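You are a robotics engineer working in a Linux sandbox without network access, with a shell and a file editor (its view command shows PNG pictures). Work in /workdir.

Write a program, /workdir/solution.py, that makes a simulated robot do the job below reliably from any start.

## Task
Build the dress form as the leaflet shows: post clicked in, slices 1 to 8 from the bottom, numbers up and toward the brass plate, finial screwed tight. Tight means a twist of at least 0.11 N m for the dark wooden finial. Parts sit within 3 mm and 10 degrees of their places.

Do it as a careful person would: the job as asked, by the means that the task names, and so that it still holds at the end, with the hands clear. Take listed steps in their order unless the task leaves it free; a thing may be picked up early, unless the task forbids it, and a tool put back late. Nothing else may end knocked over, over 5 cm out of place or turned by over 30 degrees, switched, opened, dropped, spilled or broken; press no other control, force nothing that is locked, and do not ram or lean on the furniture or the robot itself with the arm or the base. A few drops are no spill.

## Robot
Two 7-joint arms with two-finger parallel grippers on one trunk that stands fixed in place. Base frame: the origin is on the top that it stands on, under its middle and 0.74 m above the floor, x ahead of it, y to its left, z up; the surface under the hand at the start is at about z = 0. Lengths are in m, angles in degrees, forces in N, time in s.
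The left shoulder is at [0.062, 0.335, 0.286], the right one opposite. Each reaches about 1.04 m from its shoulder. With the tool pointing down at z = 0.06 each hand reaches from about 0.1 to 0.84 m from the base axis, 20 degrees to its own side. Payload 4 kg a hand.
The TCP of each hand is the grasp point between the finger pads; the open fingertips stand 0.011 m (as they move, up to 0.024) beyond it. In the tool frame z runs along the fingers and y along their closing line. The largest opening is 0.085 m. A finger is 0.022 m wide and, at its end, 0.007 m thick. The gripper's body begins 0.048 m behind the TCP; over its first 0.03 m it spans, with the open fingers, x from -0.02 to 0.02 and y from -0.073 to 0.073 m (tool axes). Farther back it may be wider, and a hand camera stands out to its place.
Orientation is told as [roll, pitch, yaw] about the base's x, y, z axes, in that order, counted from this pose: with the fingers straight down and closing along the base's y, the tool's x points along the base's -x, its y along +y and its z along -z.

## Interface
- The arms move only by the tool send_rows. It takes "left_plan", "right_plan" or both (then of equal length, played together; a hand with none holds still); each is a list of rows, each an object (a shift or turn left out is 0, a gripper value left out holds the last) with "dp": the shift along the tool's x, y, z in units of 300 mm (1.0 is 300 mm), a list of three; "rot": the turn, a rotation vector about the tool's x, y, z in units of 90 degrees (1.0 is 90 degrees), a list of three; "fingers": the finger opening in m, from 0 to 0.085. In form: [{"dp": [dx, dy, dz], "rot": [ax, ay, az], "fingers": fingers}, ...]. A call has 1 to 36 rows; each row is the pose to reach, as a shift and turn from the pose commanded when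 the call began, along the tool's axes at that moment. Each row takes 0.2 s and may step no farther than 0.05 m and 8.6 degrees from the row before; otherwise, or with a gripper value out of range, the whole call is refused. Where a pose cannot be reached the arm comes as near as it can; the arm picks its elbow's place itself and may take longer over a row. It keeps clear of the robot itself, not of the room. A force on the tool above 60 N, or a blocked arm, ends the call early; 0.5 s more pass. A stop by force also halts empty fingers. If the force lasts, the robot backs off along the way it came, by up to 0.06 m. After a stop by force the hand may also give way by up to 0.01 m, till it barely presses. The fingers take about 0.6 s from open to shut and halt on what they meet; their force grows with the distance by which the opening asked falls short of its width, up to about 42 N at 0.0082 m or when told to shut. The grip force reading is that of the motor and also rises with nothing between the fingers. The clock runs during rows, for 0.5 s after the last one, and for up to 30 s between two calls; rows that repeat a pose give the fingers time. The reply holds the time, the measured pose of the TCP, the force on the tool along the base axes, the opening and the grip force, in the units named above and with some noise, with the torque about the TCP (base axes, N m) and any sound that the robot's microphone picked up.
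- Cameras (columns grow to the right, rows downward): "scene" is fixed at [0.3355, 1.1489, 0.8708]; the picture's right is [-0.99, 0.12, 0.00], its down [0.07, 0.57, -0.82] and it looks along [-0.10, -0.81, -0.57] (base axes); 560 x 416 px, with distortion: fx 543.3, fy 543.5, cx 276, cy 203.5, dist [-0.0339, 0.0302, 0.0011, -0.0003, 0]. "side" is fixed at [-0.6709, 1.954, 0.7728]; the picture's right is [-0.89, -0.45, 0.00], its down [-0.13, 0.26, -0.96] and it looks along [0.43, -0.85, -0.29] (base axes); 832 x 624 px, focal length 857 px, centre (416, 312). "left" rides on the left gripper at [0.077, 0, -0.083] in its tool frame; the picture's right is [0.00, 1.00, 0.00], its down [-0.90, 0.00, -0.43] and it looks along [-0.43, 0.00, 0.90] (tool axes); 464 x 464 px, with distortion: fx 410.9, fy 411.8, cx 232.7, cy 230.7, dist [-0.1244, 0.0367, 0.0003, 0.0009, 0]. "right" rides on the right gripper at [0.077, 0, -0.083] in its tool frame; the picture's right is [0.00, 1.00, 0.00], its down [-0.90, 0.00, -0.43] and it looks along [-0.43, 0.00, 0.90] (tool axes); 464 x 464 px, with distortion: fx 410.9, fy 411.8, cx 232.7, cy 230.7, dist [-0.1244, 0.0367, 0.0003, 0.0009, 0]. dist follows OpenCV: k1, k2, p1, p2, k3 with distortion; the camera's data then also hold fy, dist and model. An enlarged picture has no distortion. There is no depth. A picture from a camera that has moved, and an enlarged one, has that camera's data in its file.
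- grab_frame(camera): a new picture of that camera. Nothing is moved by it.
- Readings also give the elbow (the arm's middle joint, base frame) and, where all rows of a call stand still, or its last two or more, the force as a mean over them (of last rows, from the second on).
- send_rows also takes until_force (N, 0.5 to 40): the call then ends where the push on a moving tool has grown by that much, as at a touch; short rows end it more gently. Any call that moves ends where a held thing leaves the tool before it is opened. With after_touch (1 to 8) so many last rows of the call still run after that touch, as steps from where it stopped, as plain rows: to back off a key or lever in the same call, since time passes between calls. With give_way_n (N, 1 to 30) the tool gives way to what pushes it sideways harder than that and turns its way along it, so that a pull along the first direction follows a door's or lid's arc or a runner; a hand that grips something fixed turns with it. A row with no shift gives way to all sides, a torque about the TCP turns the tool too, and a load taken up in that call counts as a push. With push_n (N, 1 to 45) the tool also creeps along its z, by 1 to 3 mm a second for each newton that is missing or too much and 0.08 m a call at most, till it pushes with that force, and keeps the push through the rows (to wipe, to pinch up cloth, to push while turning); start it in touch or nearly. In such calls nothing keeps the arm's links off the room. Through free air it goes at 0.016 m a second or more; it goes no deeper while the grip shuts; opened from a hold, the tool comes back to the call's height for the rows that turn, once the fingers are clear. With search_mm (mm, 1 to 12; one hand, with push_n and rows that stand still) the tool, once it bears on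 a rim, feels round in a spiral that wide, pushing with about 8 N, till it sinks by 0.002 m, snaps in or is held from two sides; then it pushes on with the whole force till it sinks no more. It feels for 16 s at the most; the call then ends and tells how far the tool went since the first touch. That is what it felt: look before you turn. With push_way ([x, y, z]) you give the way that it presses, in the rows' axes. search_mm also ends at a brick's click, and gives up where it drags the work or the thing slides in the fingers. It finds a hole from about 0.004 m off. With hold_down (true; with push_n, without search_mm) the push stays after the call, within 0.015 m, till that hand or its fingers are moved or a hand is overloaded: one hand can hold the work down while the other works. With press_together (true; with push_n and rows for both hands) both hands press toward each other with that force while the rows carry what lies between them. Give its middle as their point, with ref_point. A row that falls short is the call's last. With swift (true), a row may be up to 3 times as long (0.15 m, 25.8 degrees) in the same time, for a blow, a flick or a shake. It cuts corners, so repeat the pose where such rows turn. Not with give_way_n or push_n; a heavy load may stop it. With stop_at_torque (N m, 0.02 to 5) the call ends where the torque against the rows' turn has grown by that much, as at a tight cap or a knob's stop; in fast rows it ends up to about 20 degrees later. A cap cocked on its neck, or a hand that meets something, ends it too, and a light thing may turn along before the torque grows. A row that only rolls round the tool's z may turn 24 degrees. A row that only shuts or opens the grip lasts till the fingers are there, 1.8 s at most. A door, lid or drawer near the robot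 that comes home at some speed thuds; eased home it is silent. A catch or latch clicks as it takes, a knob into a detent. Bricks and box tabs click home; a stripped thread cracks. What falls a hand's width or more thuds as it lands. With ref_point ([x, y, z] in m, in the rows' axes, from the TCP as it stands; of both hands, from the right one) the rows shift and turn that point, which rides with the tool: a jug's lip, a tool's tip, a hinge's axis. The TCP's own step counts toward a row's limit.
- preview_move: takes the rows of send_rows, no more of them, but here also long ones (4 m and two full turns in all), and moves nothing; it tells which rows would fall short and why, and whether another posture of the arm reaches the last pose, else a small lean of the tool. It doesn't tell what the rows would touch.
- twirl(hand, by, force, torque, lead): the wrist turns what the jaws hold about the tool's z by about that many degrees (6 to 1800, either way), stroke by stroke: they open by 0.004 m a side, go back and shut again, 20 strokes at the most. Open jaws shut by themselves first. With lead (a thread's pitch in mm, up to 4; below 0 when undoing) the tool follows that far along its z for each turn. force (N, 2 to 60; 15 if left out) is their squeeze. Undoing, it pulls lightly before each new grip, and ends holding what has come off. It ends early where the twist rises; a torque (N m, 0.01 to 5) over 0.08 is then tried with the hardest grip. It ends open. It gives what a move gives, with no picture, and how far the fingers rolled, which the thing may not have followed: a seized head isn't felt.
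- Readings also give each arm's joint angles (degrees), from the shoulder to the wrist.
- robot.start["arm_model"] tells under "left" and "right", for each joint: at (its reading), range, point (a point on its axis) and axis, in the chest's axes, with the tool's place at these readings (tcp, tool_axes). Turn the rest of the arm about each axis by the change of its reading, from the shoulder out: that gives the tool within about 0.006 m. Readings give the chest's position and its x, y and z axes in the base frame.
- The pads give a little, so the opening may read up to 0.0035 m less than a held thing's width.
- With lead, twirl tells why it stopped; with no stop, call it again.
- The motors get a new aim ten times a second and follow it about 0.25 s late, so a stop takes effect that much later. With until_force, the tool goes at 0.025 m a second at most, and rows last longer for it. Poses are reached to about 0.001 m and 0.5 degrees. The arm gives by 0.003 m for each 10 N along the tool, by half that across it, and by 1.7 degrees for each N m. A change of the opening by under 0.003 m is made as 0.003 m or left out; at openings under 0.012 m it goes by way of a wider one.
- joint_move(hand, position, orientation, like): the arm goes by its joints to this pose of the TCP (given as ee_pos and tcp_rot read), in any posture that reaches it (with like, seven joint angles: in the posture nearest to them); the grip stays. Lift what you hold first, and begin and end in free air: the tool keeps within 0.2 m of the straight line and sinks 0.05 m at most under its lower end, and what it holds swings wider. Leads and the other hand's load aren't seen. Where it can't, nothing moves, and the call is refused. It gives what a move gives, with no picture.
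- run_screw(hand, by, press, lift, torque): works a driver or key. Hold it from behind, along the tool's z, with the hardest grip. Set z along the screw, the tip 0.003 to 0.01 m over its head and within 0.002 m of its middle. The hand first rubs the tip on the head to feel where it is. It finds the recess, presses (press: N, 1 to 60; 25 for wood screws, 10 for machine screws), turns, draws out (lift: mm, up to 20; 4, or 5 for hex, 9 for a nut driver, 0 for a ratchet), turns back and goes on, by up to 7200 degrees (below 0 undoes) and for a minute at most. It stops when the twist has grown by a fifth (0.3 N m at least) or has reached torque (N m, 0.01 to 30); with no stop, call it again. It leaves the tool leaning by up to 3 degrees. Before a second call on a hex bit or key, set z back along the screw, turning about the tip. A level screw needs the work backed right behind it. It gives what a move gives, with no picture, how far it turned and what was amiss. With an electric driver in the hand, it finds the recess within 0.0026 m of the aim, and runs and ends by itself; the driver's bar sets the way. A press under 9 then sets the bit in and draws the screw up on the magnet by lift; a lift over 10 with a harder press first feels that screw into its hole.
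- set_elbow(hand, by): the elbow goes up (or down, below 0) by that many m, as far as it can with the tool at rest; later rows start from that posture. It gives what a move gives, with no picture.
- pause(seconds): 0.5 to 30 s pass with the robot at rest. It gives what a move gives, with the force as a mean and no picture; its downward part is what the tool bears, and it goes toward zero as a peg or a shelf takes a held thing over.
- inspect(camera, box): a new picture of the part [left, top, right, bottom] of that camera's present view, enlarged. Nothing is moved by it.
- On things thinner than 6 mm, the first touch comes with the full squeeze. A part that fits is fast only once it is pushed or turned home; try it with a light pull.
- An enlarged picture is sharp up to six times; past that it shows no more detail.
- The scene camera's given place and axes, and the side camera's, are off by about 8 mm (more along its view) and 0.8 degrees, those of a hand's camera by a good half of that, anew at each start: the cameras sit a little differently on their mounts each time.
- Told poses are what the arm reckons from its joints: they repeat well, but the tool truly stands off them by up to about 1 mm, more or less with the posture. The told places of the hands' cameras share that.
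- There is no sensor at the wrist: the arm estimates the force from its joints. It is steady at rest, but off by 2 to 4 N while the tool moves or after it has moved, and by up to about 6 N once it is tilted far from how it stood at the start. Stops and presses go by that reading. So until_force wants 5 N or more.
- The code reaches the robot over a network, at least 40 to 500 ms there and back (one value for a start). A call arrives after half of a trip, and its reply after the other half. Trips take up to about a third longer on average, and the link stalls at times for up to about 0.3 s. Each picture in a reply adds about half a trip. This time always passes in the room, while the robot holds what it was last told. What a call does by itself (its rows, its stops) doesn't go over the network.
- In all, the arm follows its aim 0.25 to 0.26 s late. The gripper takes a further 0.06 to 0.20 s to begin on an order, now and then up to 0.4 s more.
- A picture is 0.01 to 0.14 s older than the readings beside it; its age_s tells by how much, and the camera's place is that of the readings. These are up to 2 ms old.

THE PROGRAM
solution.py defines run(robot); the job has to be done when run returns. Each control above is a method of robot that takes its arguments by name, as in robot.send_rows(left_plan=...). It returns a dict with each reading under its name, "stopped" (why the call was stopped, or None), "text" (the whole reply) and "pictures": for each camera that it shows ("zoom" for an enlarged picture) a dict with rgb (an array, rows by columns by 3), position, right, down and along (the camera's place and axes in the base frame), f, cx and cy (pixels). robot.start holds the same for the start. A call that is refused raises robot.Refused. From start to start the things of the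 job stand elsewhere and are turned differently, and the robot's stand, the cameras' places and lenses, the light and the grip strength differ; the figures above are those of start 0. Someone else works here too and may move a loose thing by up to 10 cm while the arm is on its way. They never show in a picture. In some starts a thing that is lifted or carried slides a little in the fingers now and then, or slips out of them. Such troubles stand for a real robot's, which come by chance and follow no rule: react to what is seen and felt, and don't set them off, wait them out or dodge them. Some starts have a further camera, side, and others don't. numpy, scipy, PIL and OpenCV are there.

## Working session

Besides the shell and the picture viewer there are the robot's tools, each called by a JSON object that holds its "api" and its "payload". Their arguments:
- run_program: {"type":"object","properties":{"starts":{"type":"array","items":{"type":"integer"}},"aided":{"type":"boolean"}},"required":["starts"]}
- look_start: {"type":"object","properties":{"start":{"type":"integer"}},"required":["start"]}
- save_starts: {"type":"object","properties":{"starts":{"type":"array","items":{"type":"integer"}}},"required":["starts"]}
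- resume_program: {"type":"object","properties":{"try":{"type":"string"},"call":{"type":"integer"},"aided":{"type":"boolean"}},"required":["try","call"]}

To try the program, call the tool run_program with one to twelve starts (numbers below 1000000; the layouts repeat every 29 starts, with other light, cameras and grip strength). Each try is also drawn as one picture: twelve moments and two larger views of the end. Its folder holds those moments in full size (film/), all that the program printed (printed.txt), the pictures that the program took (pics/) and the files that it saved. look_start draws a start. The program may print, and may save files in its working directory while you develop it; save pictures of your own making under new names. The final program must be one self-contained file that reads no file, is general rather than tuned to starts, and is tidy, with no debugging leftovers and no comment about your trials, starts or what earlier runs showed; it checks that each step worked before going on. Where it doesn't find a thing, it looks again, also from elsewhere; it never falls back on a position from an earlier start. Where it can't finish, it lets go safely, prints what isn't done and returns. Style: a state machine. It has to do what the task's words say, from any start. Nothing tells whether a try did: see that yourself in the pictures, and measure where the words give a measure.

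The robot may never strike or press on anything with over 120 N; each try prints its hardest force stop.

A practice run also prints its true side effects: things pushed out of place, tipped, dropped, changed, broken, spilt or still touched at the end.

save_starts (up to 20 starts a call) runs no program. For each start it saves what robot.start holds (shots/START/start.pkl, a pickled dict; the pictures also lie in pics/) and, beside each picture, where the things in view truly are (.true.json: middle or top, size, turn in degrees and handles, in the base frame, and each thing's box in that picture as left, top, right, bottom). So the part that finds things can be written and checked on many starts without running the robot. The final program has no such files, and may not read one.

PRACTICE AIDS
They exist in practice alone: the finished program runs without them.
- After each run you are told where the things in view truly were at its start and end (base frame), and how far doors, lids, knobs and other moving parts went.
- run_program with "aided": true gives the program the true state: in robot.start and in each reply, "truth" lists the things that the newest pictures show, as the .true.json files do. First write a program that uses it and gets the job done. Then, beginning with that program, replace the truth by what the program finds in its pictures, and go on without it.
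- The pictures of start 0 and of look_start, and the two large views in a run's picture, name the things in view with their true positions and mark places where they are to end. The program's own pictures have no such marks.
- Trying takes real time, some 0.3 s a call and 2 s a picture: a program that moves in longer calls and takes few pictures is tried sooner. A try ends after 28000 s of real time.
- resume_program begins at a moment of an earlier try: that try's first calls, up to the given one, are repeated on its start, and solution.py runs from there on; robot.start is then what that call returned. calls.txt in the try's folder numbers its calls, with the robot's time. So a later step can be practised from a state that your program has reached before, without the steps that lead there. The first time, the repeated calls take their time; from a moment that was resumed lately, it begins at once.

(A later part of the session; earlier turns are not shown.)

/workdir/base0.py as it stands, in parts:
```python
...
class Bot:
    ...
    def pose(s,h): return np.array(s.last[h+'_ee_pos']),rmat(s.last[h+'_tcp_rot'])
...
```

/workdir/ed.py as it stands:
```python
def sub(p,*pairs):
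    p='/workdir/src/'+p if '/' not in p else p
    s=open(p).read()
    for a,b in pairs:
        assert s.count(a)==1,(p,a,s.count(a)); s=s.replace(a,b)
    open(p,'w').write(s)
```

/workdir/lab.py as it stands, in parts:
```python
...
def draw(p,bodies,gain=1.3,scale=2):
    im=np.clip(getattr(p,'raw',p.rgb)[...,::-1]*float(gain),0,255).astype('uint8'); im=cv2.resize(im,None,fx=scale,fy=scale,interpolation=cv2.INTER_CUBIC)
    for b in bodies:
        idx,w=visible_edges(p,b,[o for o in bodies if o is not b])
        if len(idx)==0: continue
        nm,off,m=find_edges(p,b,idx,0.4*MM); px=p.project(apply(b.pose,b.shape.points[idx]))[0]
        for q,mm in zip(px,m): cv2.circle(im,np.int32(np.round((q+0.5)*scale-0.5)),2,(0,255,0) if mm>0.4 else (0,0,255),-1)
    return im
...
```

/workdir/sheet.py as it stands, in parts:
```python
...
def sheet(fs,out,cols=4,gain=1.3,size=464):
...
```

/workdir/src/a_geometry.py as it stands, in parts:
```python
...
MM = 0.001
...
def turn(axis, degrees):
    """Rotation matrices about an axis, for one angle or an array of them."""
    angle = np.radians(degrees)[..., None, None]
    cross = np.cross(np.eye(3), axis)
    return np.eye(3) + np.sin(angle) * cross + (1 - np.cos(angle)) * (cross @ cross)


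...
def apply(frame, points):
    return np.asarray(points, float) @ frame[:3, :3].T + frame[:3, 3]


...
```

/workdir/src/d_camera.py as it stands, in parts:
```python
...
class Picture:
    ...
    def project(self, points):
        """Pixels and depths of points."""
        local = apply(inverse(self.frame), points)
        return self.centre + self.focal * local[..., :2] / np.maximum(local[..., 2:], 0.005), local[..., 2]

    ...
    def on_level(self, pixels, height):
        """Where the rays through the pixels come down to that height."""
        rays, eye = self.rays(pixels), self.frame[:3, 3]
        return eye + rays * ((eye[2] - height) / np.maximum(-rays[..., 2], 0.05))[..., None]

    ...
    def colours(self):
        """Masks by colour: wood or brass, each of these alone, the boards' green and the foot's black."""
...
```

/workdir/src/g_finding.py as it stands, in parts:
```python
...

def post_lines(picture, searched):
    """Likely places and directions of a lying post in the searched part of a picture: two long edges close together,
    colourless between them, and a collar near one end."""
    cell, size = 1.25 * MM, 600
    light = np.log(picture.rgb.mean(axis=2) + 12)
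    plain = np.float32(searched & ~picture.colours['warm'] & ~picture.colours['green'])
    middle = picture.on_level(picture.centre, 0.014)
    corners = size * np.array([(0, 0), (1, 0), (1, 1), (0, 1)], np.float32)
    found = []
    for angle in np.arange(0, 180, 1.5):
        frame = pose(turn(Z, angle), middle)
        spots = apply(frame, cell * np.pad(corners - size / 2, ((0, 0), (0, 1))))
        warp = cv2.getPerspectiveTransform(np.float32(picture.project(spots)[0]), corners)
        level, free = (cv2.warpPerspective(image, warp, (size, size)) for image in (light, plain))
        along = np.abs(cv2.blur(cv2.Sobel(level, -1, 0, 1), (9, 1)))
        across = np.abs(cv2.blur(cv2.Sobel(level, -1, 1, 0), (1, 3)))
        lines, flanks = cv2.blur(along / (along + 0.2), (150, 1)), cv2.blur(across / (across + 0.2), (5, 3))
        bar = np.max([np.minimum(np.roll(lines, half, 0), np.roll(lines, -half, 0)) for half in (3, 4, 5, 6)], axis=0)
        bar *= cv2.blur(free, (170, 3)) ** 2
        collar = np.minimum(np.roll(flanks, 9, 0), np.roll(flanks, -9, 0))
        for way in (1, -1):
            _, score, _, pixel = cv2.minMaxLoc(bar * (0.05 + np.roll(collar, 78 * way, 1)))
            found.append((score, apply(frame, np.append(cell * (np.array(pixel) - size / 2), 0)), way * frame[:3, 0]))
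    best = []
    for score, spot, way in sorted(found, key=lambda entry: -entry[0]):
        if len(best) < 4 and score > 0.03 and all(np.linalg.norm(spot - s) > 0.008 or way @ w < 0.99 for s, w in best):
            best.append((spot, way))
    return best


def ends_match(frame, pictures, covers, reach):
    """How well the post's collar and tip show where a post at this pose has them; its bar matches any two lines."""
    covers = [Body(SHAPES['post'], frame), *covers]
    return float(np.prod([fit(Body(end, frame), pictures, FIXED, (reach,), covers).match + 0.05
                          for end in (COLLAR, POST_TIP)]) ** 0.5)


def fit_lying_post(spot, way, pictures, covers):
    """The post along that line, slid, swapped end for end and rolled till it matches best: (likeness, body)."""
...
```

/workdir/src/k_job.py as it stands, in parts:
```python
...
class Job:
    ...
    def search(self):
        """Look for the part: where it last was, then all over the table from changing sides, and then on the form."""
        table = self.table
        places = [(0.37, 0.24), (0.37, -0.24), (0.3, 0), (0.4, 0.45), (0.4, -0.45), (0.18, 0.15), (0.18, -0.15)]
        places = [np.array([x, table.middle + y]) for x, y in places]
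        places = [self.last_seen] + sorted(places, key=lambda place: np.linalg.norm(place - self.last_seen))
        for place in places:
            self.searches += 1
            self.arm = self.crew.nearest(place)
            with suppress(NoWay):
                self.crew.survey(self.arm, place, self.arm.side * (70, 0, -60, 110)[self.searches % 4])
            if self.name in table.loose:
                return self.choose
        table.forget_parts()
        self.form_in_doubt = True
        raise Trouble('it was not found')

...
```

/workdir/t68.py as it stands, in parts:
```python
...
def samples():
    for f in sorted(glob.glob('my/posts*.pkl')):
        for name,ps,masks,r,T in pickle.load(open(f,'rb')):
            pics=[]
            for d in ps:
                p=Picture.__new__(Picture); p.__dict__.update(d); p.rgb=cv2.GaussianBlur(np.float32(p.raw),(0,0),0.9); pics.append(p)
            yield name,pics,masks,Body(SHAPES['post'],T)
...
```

```bash
cd /workdir && python - <<'EOF'
import re
from ed import sub
s=open('src/g_finding.py').read()
a=s.index('def post_lines'); b=s.index('def ends_match')
s=s[:a]+'''def post_likeness(light, tint, plain):
    """For each cell of a map of the table, how well a post that lies along the rows would have its middle there:
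    two long edges close together, neither wood nor board between them, and a collar near one end."""
    along = cv2.magnitude(*(cv2.blur(cv2.Sobel(layer, -1, 0, 1), (15, 1)) for layer in (light, 4 * tint)))
    crests = (along >= cv2.dilate(along, np.ones((3, 1)))) * along ** 2 / (along ** 2 + 0.1 ** 2)
    lines = cv2.blur(cv2.dilate(crests, np.ones((3, 1))), (150, 1))
    bar = np.max([np.minimum(np.roll(lines, half, 0), np.roll(lines, -half, 0)) for half in (3, 4, 5, 6)], axis=0)
    across = np.abs(cv2.blur(cv2.Sobel(light, -1, 1, 0), (1, 3)))
    flanks = cv2.blur(across / (across + 0.2), (5, 3))
    collar = np.minimum(np.roll(flanks, 9, 0), np.roll(flanks, -9, 0))
    return bar * cv2.blur(plain, (170, 3)) ** 2 * (0.3 + np.maximum(np.roll(collar, 78, 1), np.roll(collar, -78, 1)))


def post_lines(picture, searched):
    """Likely places and directions of a lying post in the searched part of a picture, no two of them alike."""
    cell, size = 1.25 * MM, 600
    red, green, blue = np.moveaxis(np.log(picture.rgb + 12), 2, 0)
    plain = np.float32(searched & ~picture.colours['warm'] & ~picture.colours['green'])
    layers, middle = ((red + green + blue) / 3, red - blue, plain), picture.on_level(picture.centre, 0.014)
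    corners = size * np.array([(0, 0), (1, 0), (1, 1), (0, 1)], np.float32)
    found = []
    for angle in np.arange(0, 180, 1.5):
        frame = pose(turn(Z, angle), middle)
        spots = apply(frame, cell * np.pad(corners - size / 2, ((0, 0), (0, 1))))
        warp = cv2.getPerspectiveTransform(np.float32(picture.project(spots)[0]), corners)
        scores = post_likeness(*(cv2.warpPerspective(layer, warp, (size, size)) for layer in layers))
        for _ in range(3):
            _, score, _, pixel = cv2.minMaxLoc(scores)
            found.append((score, apply(frame, np.append(cell * (np.array(pixel) - size / 2), 0)), frame[:3, 0]))
            cv2.ellipse(scores, pixel, (120, 6), 0, 0, 360, 0, -1)
    best = []
    for score, spot, way in sorted(found, key=lambda entry: -entry[0]):
        alike = [np.hypot((spot - old) @ run / 8, np.cross(spot - old, run)[2]) < 7 * MM and abs(way @ run) > 0.99
                 for old, run in best]
        if len(best) < 5 and score > 0.25 and not any(alike):
            best.append((spot, way))
    return best


'''+s[b:]
open('src/g_finding.py','w').write(s)
sub('k_job.py',("(70, 0, -60, 110)[self.searches % 4]","(70, 0, -60, 110, 35)[self.searches % 5]"))
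EOF
cat > t70.py <<'EOF'
from t68 import *
import multiprocessing as mp
cv2.setNumThreads(1)
def wi(i):
    name,pics,masks,ref=S[i]
    L=[l for p,m in zip(pics,masks) for l in post_lines(p,m)]
    R=sorted((fit_lying_post(s,w,pics,[]) for s,w in L),key=lambda e:-e[0])
    ok=[np.linalg.norm(b.middle-ref.middle)<0.005 and b.pose[:3,2]@ref.pose[:3,2]>0.99 for _,b in R]
    print(f"{name} {ok.index(True) if any(ok) else 'MISS'} x{sum(ok)} {max([r for (r,_),o in zip(R,ok) if o],default=0):.2f}/{max([r for (r,_),o in zip(R,ok) if not o],default=0):.2f}",end='; ',flush=True)
S=list(samples())
with mp.get_context('fork').Pool(2) as pool: pool.map(wi,range(len(S)),1)
EOF
time OMP_NUM_THREADS=1 OPENBLAS_NUM_THREADS=1 timeout 570 python t70.py
```

```text
run211 0 x2 0.44/0.25; run175 1 x1 0.44/0.44; run173 0 x2 0.53/0.25; run172 0 x2 0.54/0.28; run170 0 x2 0.43/0.22; run169 0 x2 0.48/0.18; run167 0 x3 0.52/0.25; run163 0 x2 0.52/0.16; run160 0 x2 0.50/0.15; run161 0 x2 0.47/0.16; run158 0 x3 0.53/0.13; run157 0 x2 0.51/0.23; run156 0 x2 0.49/0.31; run121 0 x2 0.49/0.14; run9 0 x3 0.57/0.25; run19 0 x2 0.54/0.28; run28 0 x2 0.53/0.26; run16 0 x1 0.61/0.11; run17 0 x3 0.58/0.28; shot1001 0 x1 0.50/0.19; shot1002 0 x1 0.35/0.09; shot1004 0 x1 0.63/0.20; shot1006 0 x1 0.45/0.43; shot1007 0 x1 0.63/0.25; shot1011 0 x1 0.46/0.35; shot1014 0 x1 0.49/0.23; shot1017 0 x1 0.33/0.16; shot12 MISS x0 0.00/0.55; shot15 0 x1 0.38/0.25; shot16 0 x1 0.35/0.10; shot18 0 x1 0.68/0.18; shot2 0 x1 0.29/0.22; shot20 0 x1 0.44/0.12; shot21 0 x1 0.52/0.20; shot25 0 x1 0.35/0.12; shot28 0 x1 0.54/0.21; shot31 MISS x0 0.00/0.40; shot5 1 x2 0.42/0.42; shot6 0 x1 0.30/0.19; shot8 0 x1 0.32/0.18; 
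real	3m27.413s
user	6m43.022s
sys	0m0.796s
```

```bash
cd /workdir && cat > t71.py <<'EOF'
from t68 import *
ims=[]
for name,pics,masks,ref in samples():
    if name in('run175','shot12','shot31','shot5'):
        L=[l for p,m in zip(pics,masks) for l in post_lines(p,m)]
        R=sorted((fit_lying_post(s,w,pics,[]) for s,w in L),key=lambda e:-e[0])
        print(name,[(round(r,2),((b.middle-ref.middle)*1000).round().tolist(),round(b.pose[:3,2]@ref.pose[:3,2],3)) for r,b in R[:2]])
        ims.append(draw(pics[0],[R[0][1]],gain=1))
sheet(ims,'my/sheet.png',cols=4,size=470,gain=1)
EOF
python t71.py
```

```text
run175 [(np.float64(0.44), [2.0, -2.0, -7.0], np.float64(1.0)), (np.float64(0.44), [-2.0, 0.0, -4.0], np.float64(0.999))]
shot12 [(np.float64(0.55), [-1.0, 1.0, -5.0], np.float64(1.0)), (np.float64(0.09), [22.0, 1.0, -0.0], np.float64(0.944))]
shot31 [(np.float64(0.4), [-3.0, 0.0, 4.0], np.float64(1.0)), (np.float64(0.2), [-11.0, 1.0, 4.0], np.float64(1.0))]
shot5 [(np.float64(0.42), [3.0, -4.0, -3.0], np.float64(0.999)), (np.float64(0.42), [2.0, -3.0, -0.0], np.float64(1.0))]
```

View /workdir/my/sheet.png

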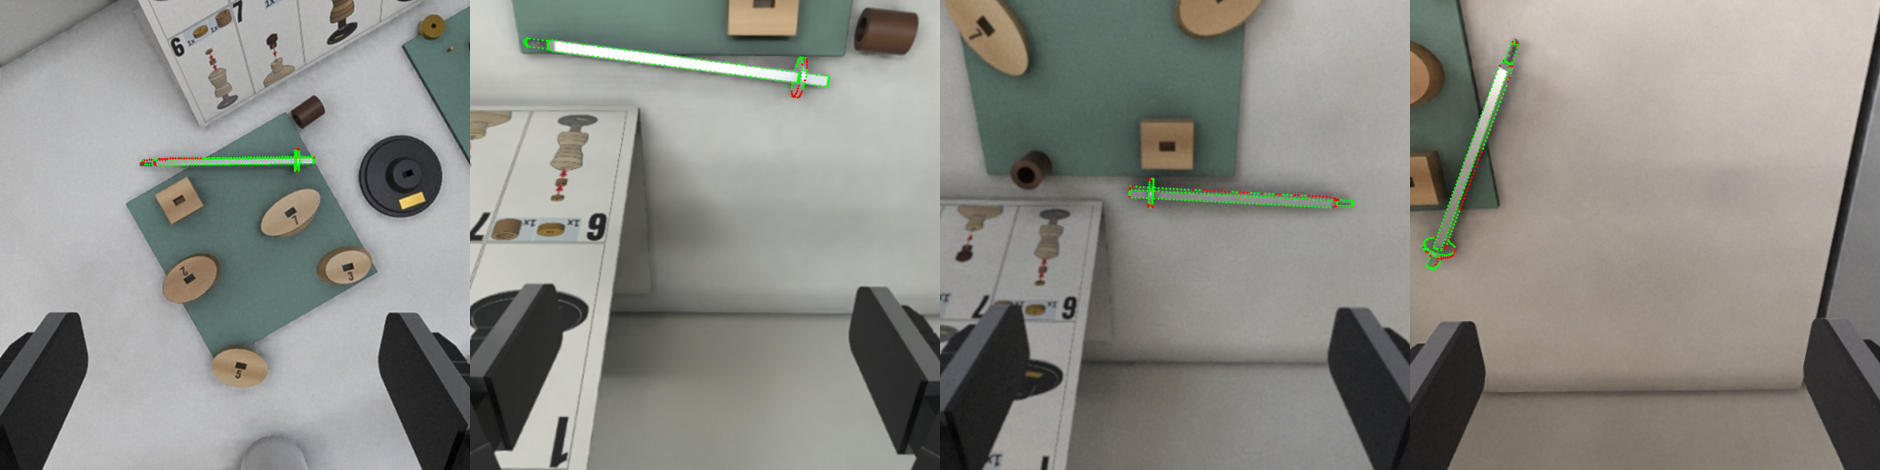

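```bash
cd /workdir && cat final.sh && ./final.sh && wc -l solution.py && awk 'length>120' solution.py | wc -l && grep -n "DEV\|truth\|open(" solution.py | head; python -c "import ast;ast.parse(open('solution.py').read())"; diff solution.py final_v2.py | head -150
```

```text
#!/bin/bash
cd /workdir; cat src/[a-z]_*.py | grep -v '# DEV$' > solution.py; python3 -m py_compile solution.py && date
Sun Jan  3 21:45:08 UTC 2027
2225 solution.py
0
1087,1099d1086
< def post_likeness(light, tint, plain):
<     """For each cell of a map of the table, how well a post that lies along the rows would have its middle there:
<     two long edges close together, neither wood nor board between them, and a collar near one end."""
<     along = cv2.magnitude(*(cv2.blur(cv2.Sobel(layer, -1, 0, 1), (15, 1)) for layer in (light, 4 * tint)))
<     crests = (along >= cv2.dilate(along, np.ones((3, 1)))) * along ** 2 / (along ** 2 + 0.1 ** 2)
<     lines = cv2.blur(cv2.dilate(crests, np.ones((3, 1))), (150, 1))
<     bar = np.max([np.minimum(np.roll(lines, half, 0), np.roll(lines, -half, 0)) for half in (3, 4, 5, 6)], axis=0)
<     across = np.abs(cv2.blur(cv2.Sobel(light, -1, 1, 0), (1, 3)))
<     flanks = cv2.blur(across / (across + 0.2), (5, 3))
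<     collar = np.minimum(np.roll(flanks, 9, 0), np.roll(flanks, -9, 0))
<     return bar * cv2.blur(plain, (170, 3)) ** 2 * (0.3 + np.maximum(np.roll(collar, 78, 1), np.roll(collar, -78, 1)))
< 
< 
1101c1088,1089
<     """Likely places and directions of a lying post in the searched part of a picture, no two of them alike."""
---
>     """Likely places and directions of a lying post in the searched part of a picture: two long edges close together,
>     colourless between them, and a collar near one end."""
1103c1091
<     red, green, blue = np.moveaxis(np.log(picture.rgb + 12), 2, 0)
---
>     light = np.log(picture.rgb.mean(axis=2) + 12)
1105c1093
<     layers, middle = ((red + green + blue) / 3, red - blue, plain), picture.on_level(picture.centre, 0.014)
---
>     middle = picture.on_level(picture.centre, 0.014)
1112,1116c1100,1109
<         scores = post_likeness(*(cv2.warpPerspective(layer, warp, (size, size)) for layer in layers))
<         for _ in range(3):
<             _, score, _, pixel = cv2.minMaxLoc(scores)
<             found.append((score, apply(frame, np.append(cell * (np.array(pixel) - size / 2), 0)), frame[:3, 0]))
<             cv2.ellipse(scores, pixel, (120, 6), 0, 0, 360, 0, -1)
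---
>         level, free = (cv2.warpPerspective(image, warp, (size, size)) for image in (light, plain))
>         along = np.abs(cv2.blur(cv2.Sobel(level, -1, 0, 1), (9, 1)))
>         across = np.abs(cv2.blur(cv2.Sobel(level, -1, 1, 0), (1, 3)))
>         lines, flanks = cv2.blur(along / (along + 0.2), (150, 1)), cv2.blur(across / (across + 0.2), (5, 3))
>         bar = np.max([np.minimum(np.roll(lines, half, 0), np.roll(lines, -half, 0)) for half in (3, 4, 5, 6)], axis=0)
>         bar *= cv2.blur(free, (170, 3)) ** 2
>         collar = np.minimum(np.roll(flanks, 9, 0), np.roll(flanks, -9, 0))
>         for way in (1, -1):
>             _, score, _, pixel = cv2.minMaxLoc(bar * (0.05 + np.roll(collar, 78 * way, 1)))
>             found.append((score, apply(frame, np.append(cell * (np.array(pixel) - size / 2), 0)), way * frame[:3, 0]))
1119,1121c1112
<         alike = [np.hypot((spot - old) @ run / 8, np.cross(spot - old, run)[2]) < 7 * MM and abs(way @ run) > 0.99
<                  for old, run in best]
<         if len(best) < 5 and score > 0.25 and not any(alike):
---
>         if len(best) < 4 and score > 0.03 and all(np.linalg.norm(spot - s) > 0.008 or way @ w < 0.99 for s, w in best):
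1960c1951
<                 self.crew.survey(self.arm, place, self.arm.side * (70, 0, -60, 110, 35)[self.searches % 5])
---
>                 self.crew.survey(self.arm, place, self.arm.side * (70, 0, -60, 110)[self.searches % 4])
```

{"api": "run_program", "payload": {"starts": [211]}}

```text
start 211: the program ran to its end; ended at 1279 s after 479 calls; force stops 0; side effects: none; picture: runs/045_start211/film.png
truly, at the start (base frame, m): dress form foot middle [0.278, 0.067, 0.014], turned 178.0 degrees; long dark sleeve middle [0.451, 0.191, 0.026], turned -51.0 degrees; dress form slice middle [0.273, -0.262, 0.017], turned 155.0 degrees; dress form slice middle [0.387, 0.397, 0.017], turned -86.0 degrees; dress form slice middle [0.243, 0.267, 0.017], turned -127.0 degrees; dress form slice middle [0.336, -0.059, 0.017], turned -137.0 degrees; dress form slice middle [0.217, 0.399, 0.015], turned 6.0 degrees; dress form slice middle [0.362, -0.176, 0.017], turned 180.0 degrees; dress form slice middle [0.37, 0.265, 0.017], turned -178.0 degrees; dress form slice middle [0.22, -0.139, 0.015], turned 78.0 degrees; short pale neck middle [0.446, -0.179, 0.017], turned -162.0 degrees; brass neck disc middle [0.417, -0.291, 0.01], turned -4.0 degrees; flat metal post middle [0.509, 0.451, 0.01], turned 10.0 degrees; dark wooden finial middle [0.46, -0.089, 0.022], turned 43.0 degrees; dress form leaflet middle [0.629, 0.09, 0.133], turned -90.0 degrees; finial board middle [0.358, -0.155, 0.009], turned -90.0 degrees
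truly, at the end (base frame, m): dress form foot middle [0.277, 0.067, 0.014], turned 174.0 degrees; long dark sleeve middle [0.277, 0.067, 0.05], turned -58.0 degrees; dress form slice middle [0.277, 0.066, 0.077], turned 174.0 degrees; dress form slice middle [0.277, 0.067, 0.095], turned 173.0 degrees; dress form slice middle [0.277, 0.066, 0.113], turned 173.0 degrees; dress form slice middle [0.277, 0.069, 0.131], turned 174.0 degrees; dress form slice middle [0.278, 0.071, 0.149], turned 173.0 degrees; dress form slice middle [0.278, 0.071, 0.166], turned 174.0 degrees; dress form slice middle [0.278, 0.071, 0.184], turned 173.0 degrees; dress form slice middle [0.278, 0.067, 0.202], turned 172.0 degrees; short pale neck middle [0.277, 0.067, 0.22], turned -174.0 degrees; brass neck disc middle [0.278, 0.067, 0.233], turned 90.0 degrees; flat metal post middle [0.277, 0.067, 0.128], turned -6.0 degrees; dark wooden finial middle [0.277, 0.067, 0.254], turned 31.0 degrees
finial: the left arm was stopped on its way: stopped (left hand): the held thing left the tool; the commanded pose is now the measured one
finial: the right arm was stopped on its way: stopped (right hand): the held thing left the tool; the commanded pose is now the measured one
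The dress form is built.
```

View /workdir/runs/045_start211/film.png

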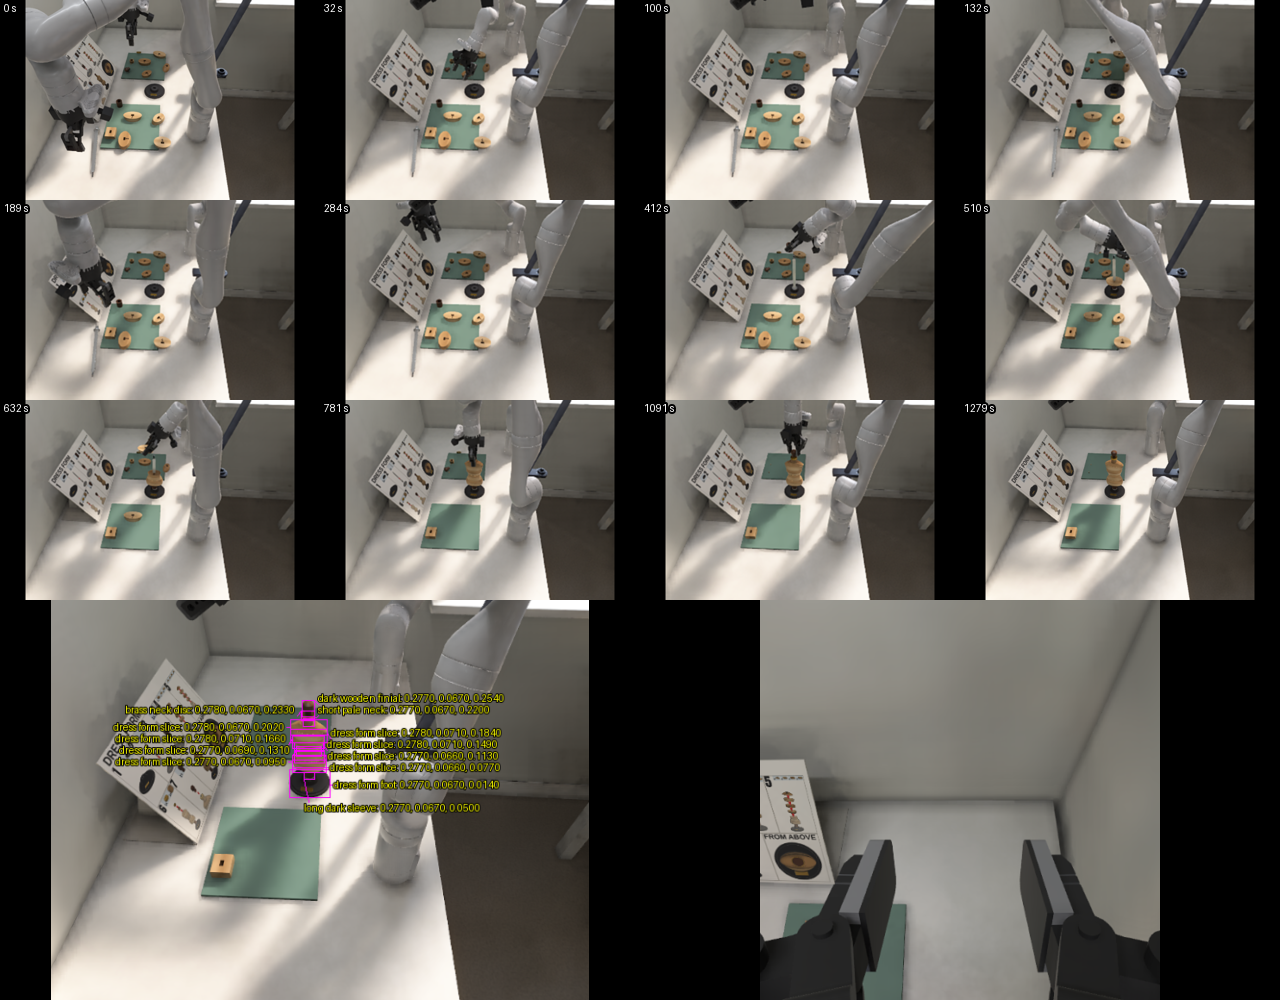

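```bash
cd /workdir && cp solution.py final_v3.py && rm -rf src_v3 && cp -r src src_v3; cat runs/045_start211/printed.txt; tail -80 runs/045_start211/calls.txt | cut -c1-220
```

```text
finial: the left arm was stopped on its way: stopped (left hand): the held thing left the tool; the commanded pose is now the measured one
finial: the right arm was stopped on its way: stopped (right hand): the held thing left the tool; the commanded pose is now the measured one
The dress form is built.
400 931.4 s joint_move
401 934.2 s joint_move
402 934.5 s inspect
403 935.9 s send_rows
404 938.3 s send_rows
405 939.6 s send_rows
406 941.9 s send_rows
407 942.2 s inspect
408 946.1 s joint_move
409 949.3 s joint_move
410 950.5 s send_rows
411 953.3 s joint_move
412 953.6 s inspect
413 954.3 s inspect
414 956.7 s joint_move
415 957.0 s inspect
416 957.5 s inspect
417 969.5 s send_rows
418 976.1 s joint_move
419 976.4 s inspect
420 977.9 s send_rows
421 980.3 s send_rows
422 981.7 s send_rows
423 983.8 s send_rows
424 987.5 s joint_move
425 990.7 s joint_move
426 993.5 s joint_move
427 993.8 s inspect
428 995.2 s send_rows
429 997.4 s send_rows
430 998.5 s send_rows
431 1000.0 s send_rows
432 1000.3 s inspect
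433 1006.2 s send_rows
434 1009.0 s joint_move
435 1012.7 s joint_move
436 1014.7 s joint_move
437 1015.0 s inspect
438 1016.4 s send_rows
439 1018.9 s send_rows
440 1020.2 s send_rows
441 1022.2 s send_rows
442 1022.6 s inspect
443 1025.1 s joint_move
444 1026.9 s joint_move
445 1027.3 s inspect
446 1027.8 s inspect
447 1030.9 s send_rows
448 1031.2 s inspect
449 1033.4 s send_rows
450 1035.1 s send_rows
451 1036.1 s send_rows
452 1037.3 s send_rows
453 1039.2 s send_rows
454 1039.5 s inspect
455 1041.0 s send_rows
456 1047.8 s joint_move
457 1048.1 s inspect
458 1052.0 s send_rows
459 1091.0 s twirl
460 1096.0 s send_rows
461 1135.0 s twirl
462 1140.3 s send_rows
463 1179.6 s twirl
464 1184.9 s send_rows
465 1227.0 s twirl
466 1232.2 s send_rows
467 1248.3 s twirl
468 1249.8 s send_rows
469 1251.2 s send_rows
470 1253.1 s send_rows
471 1254.9 s send_rows
472 1256.5 s send_rows
473 1268.2 s twirl
474 1269.5 s send_rows
475 1270.7 s send_rows
476 1272.5 s send_rows
477 1272.9 s inspect
478 1276.0 s joint_move
479 1278.9 s joint_move
```

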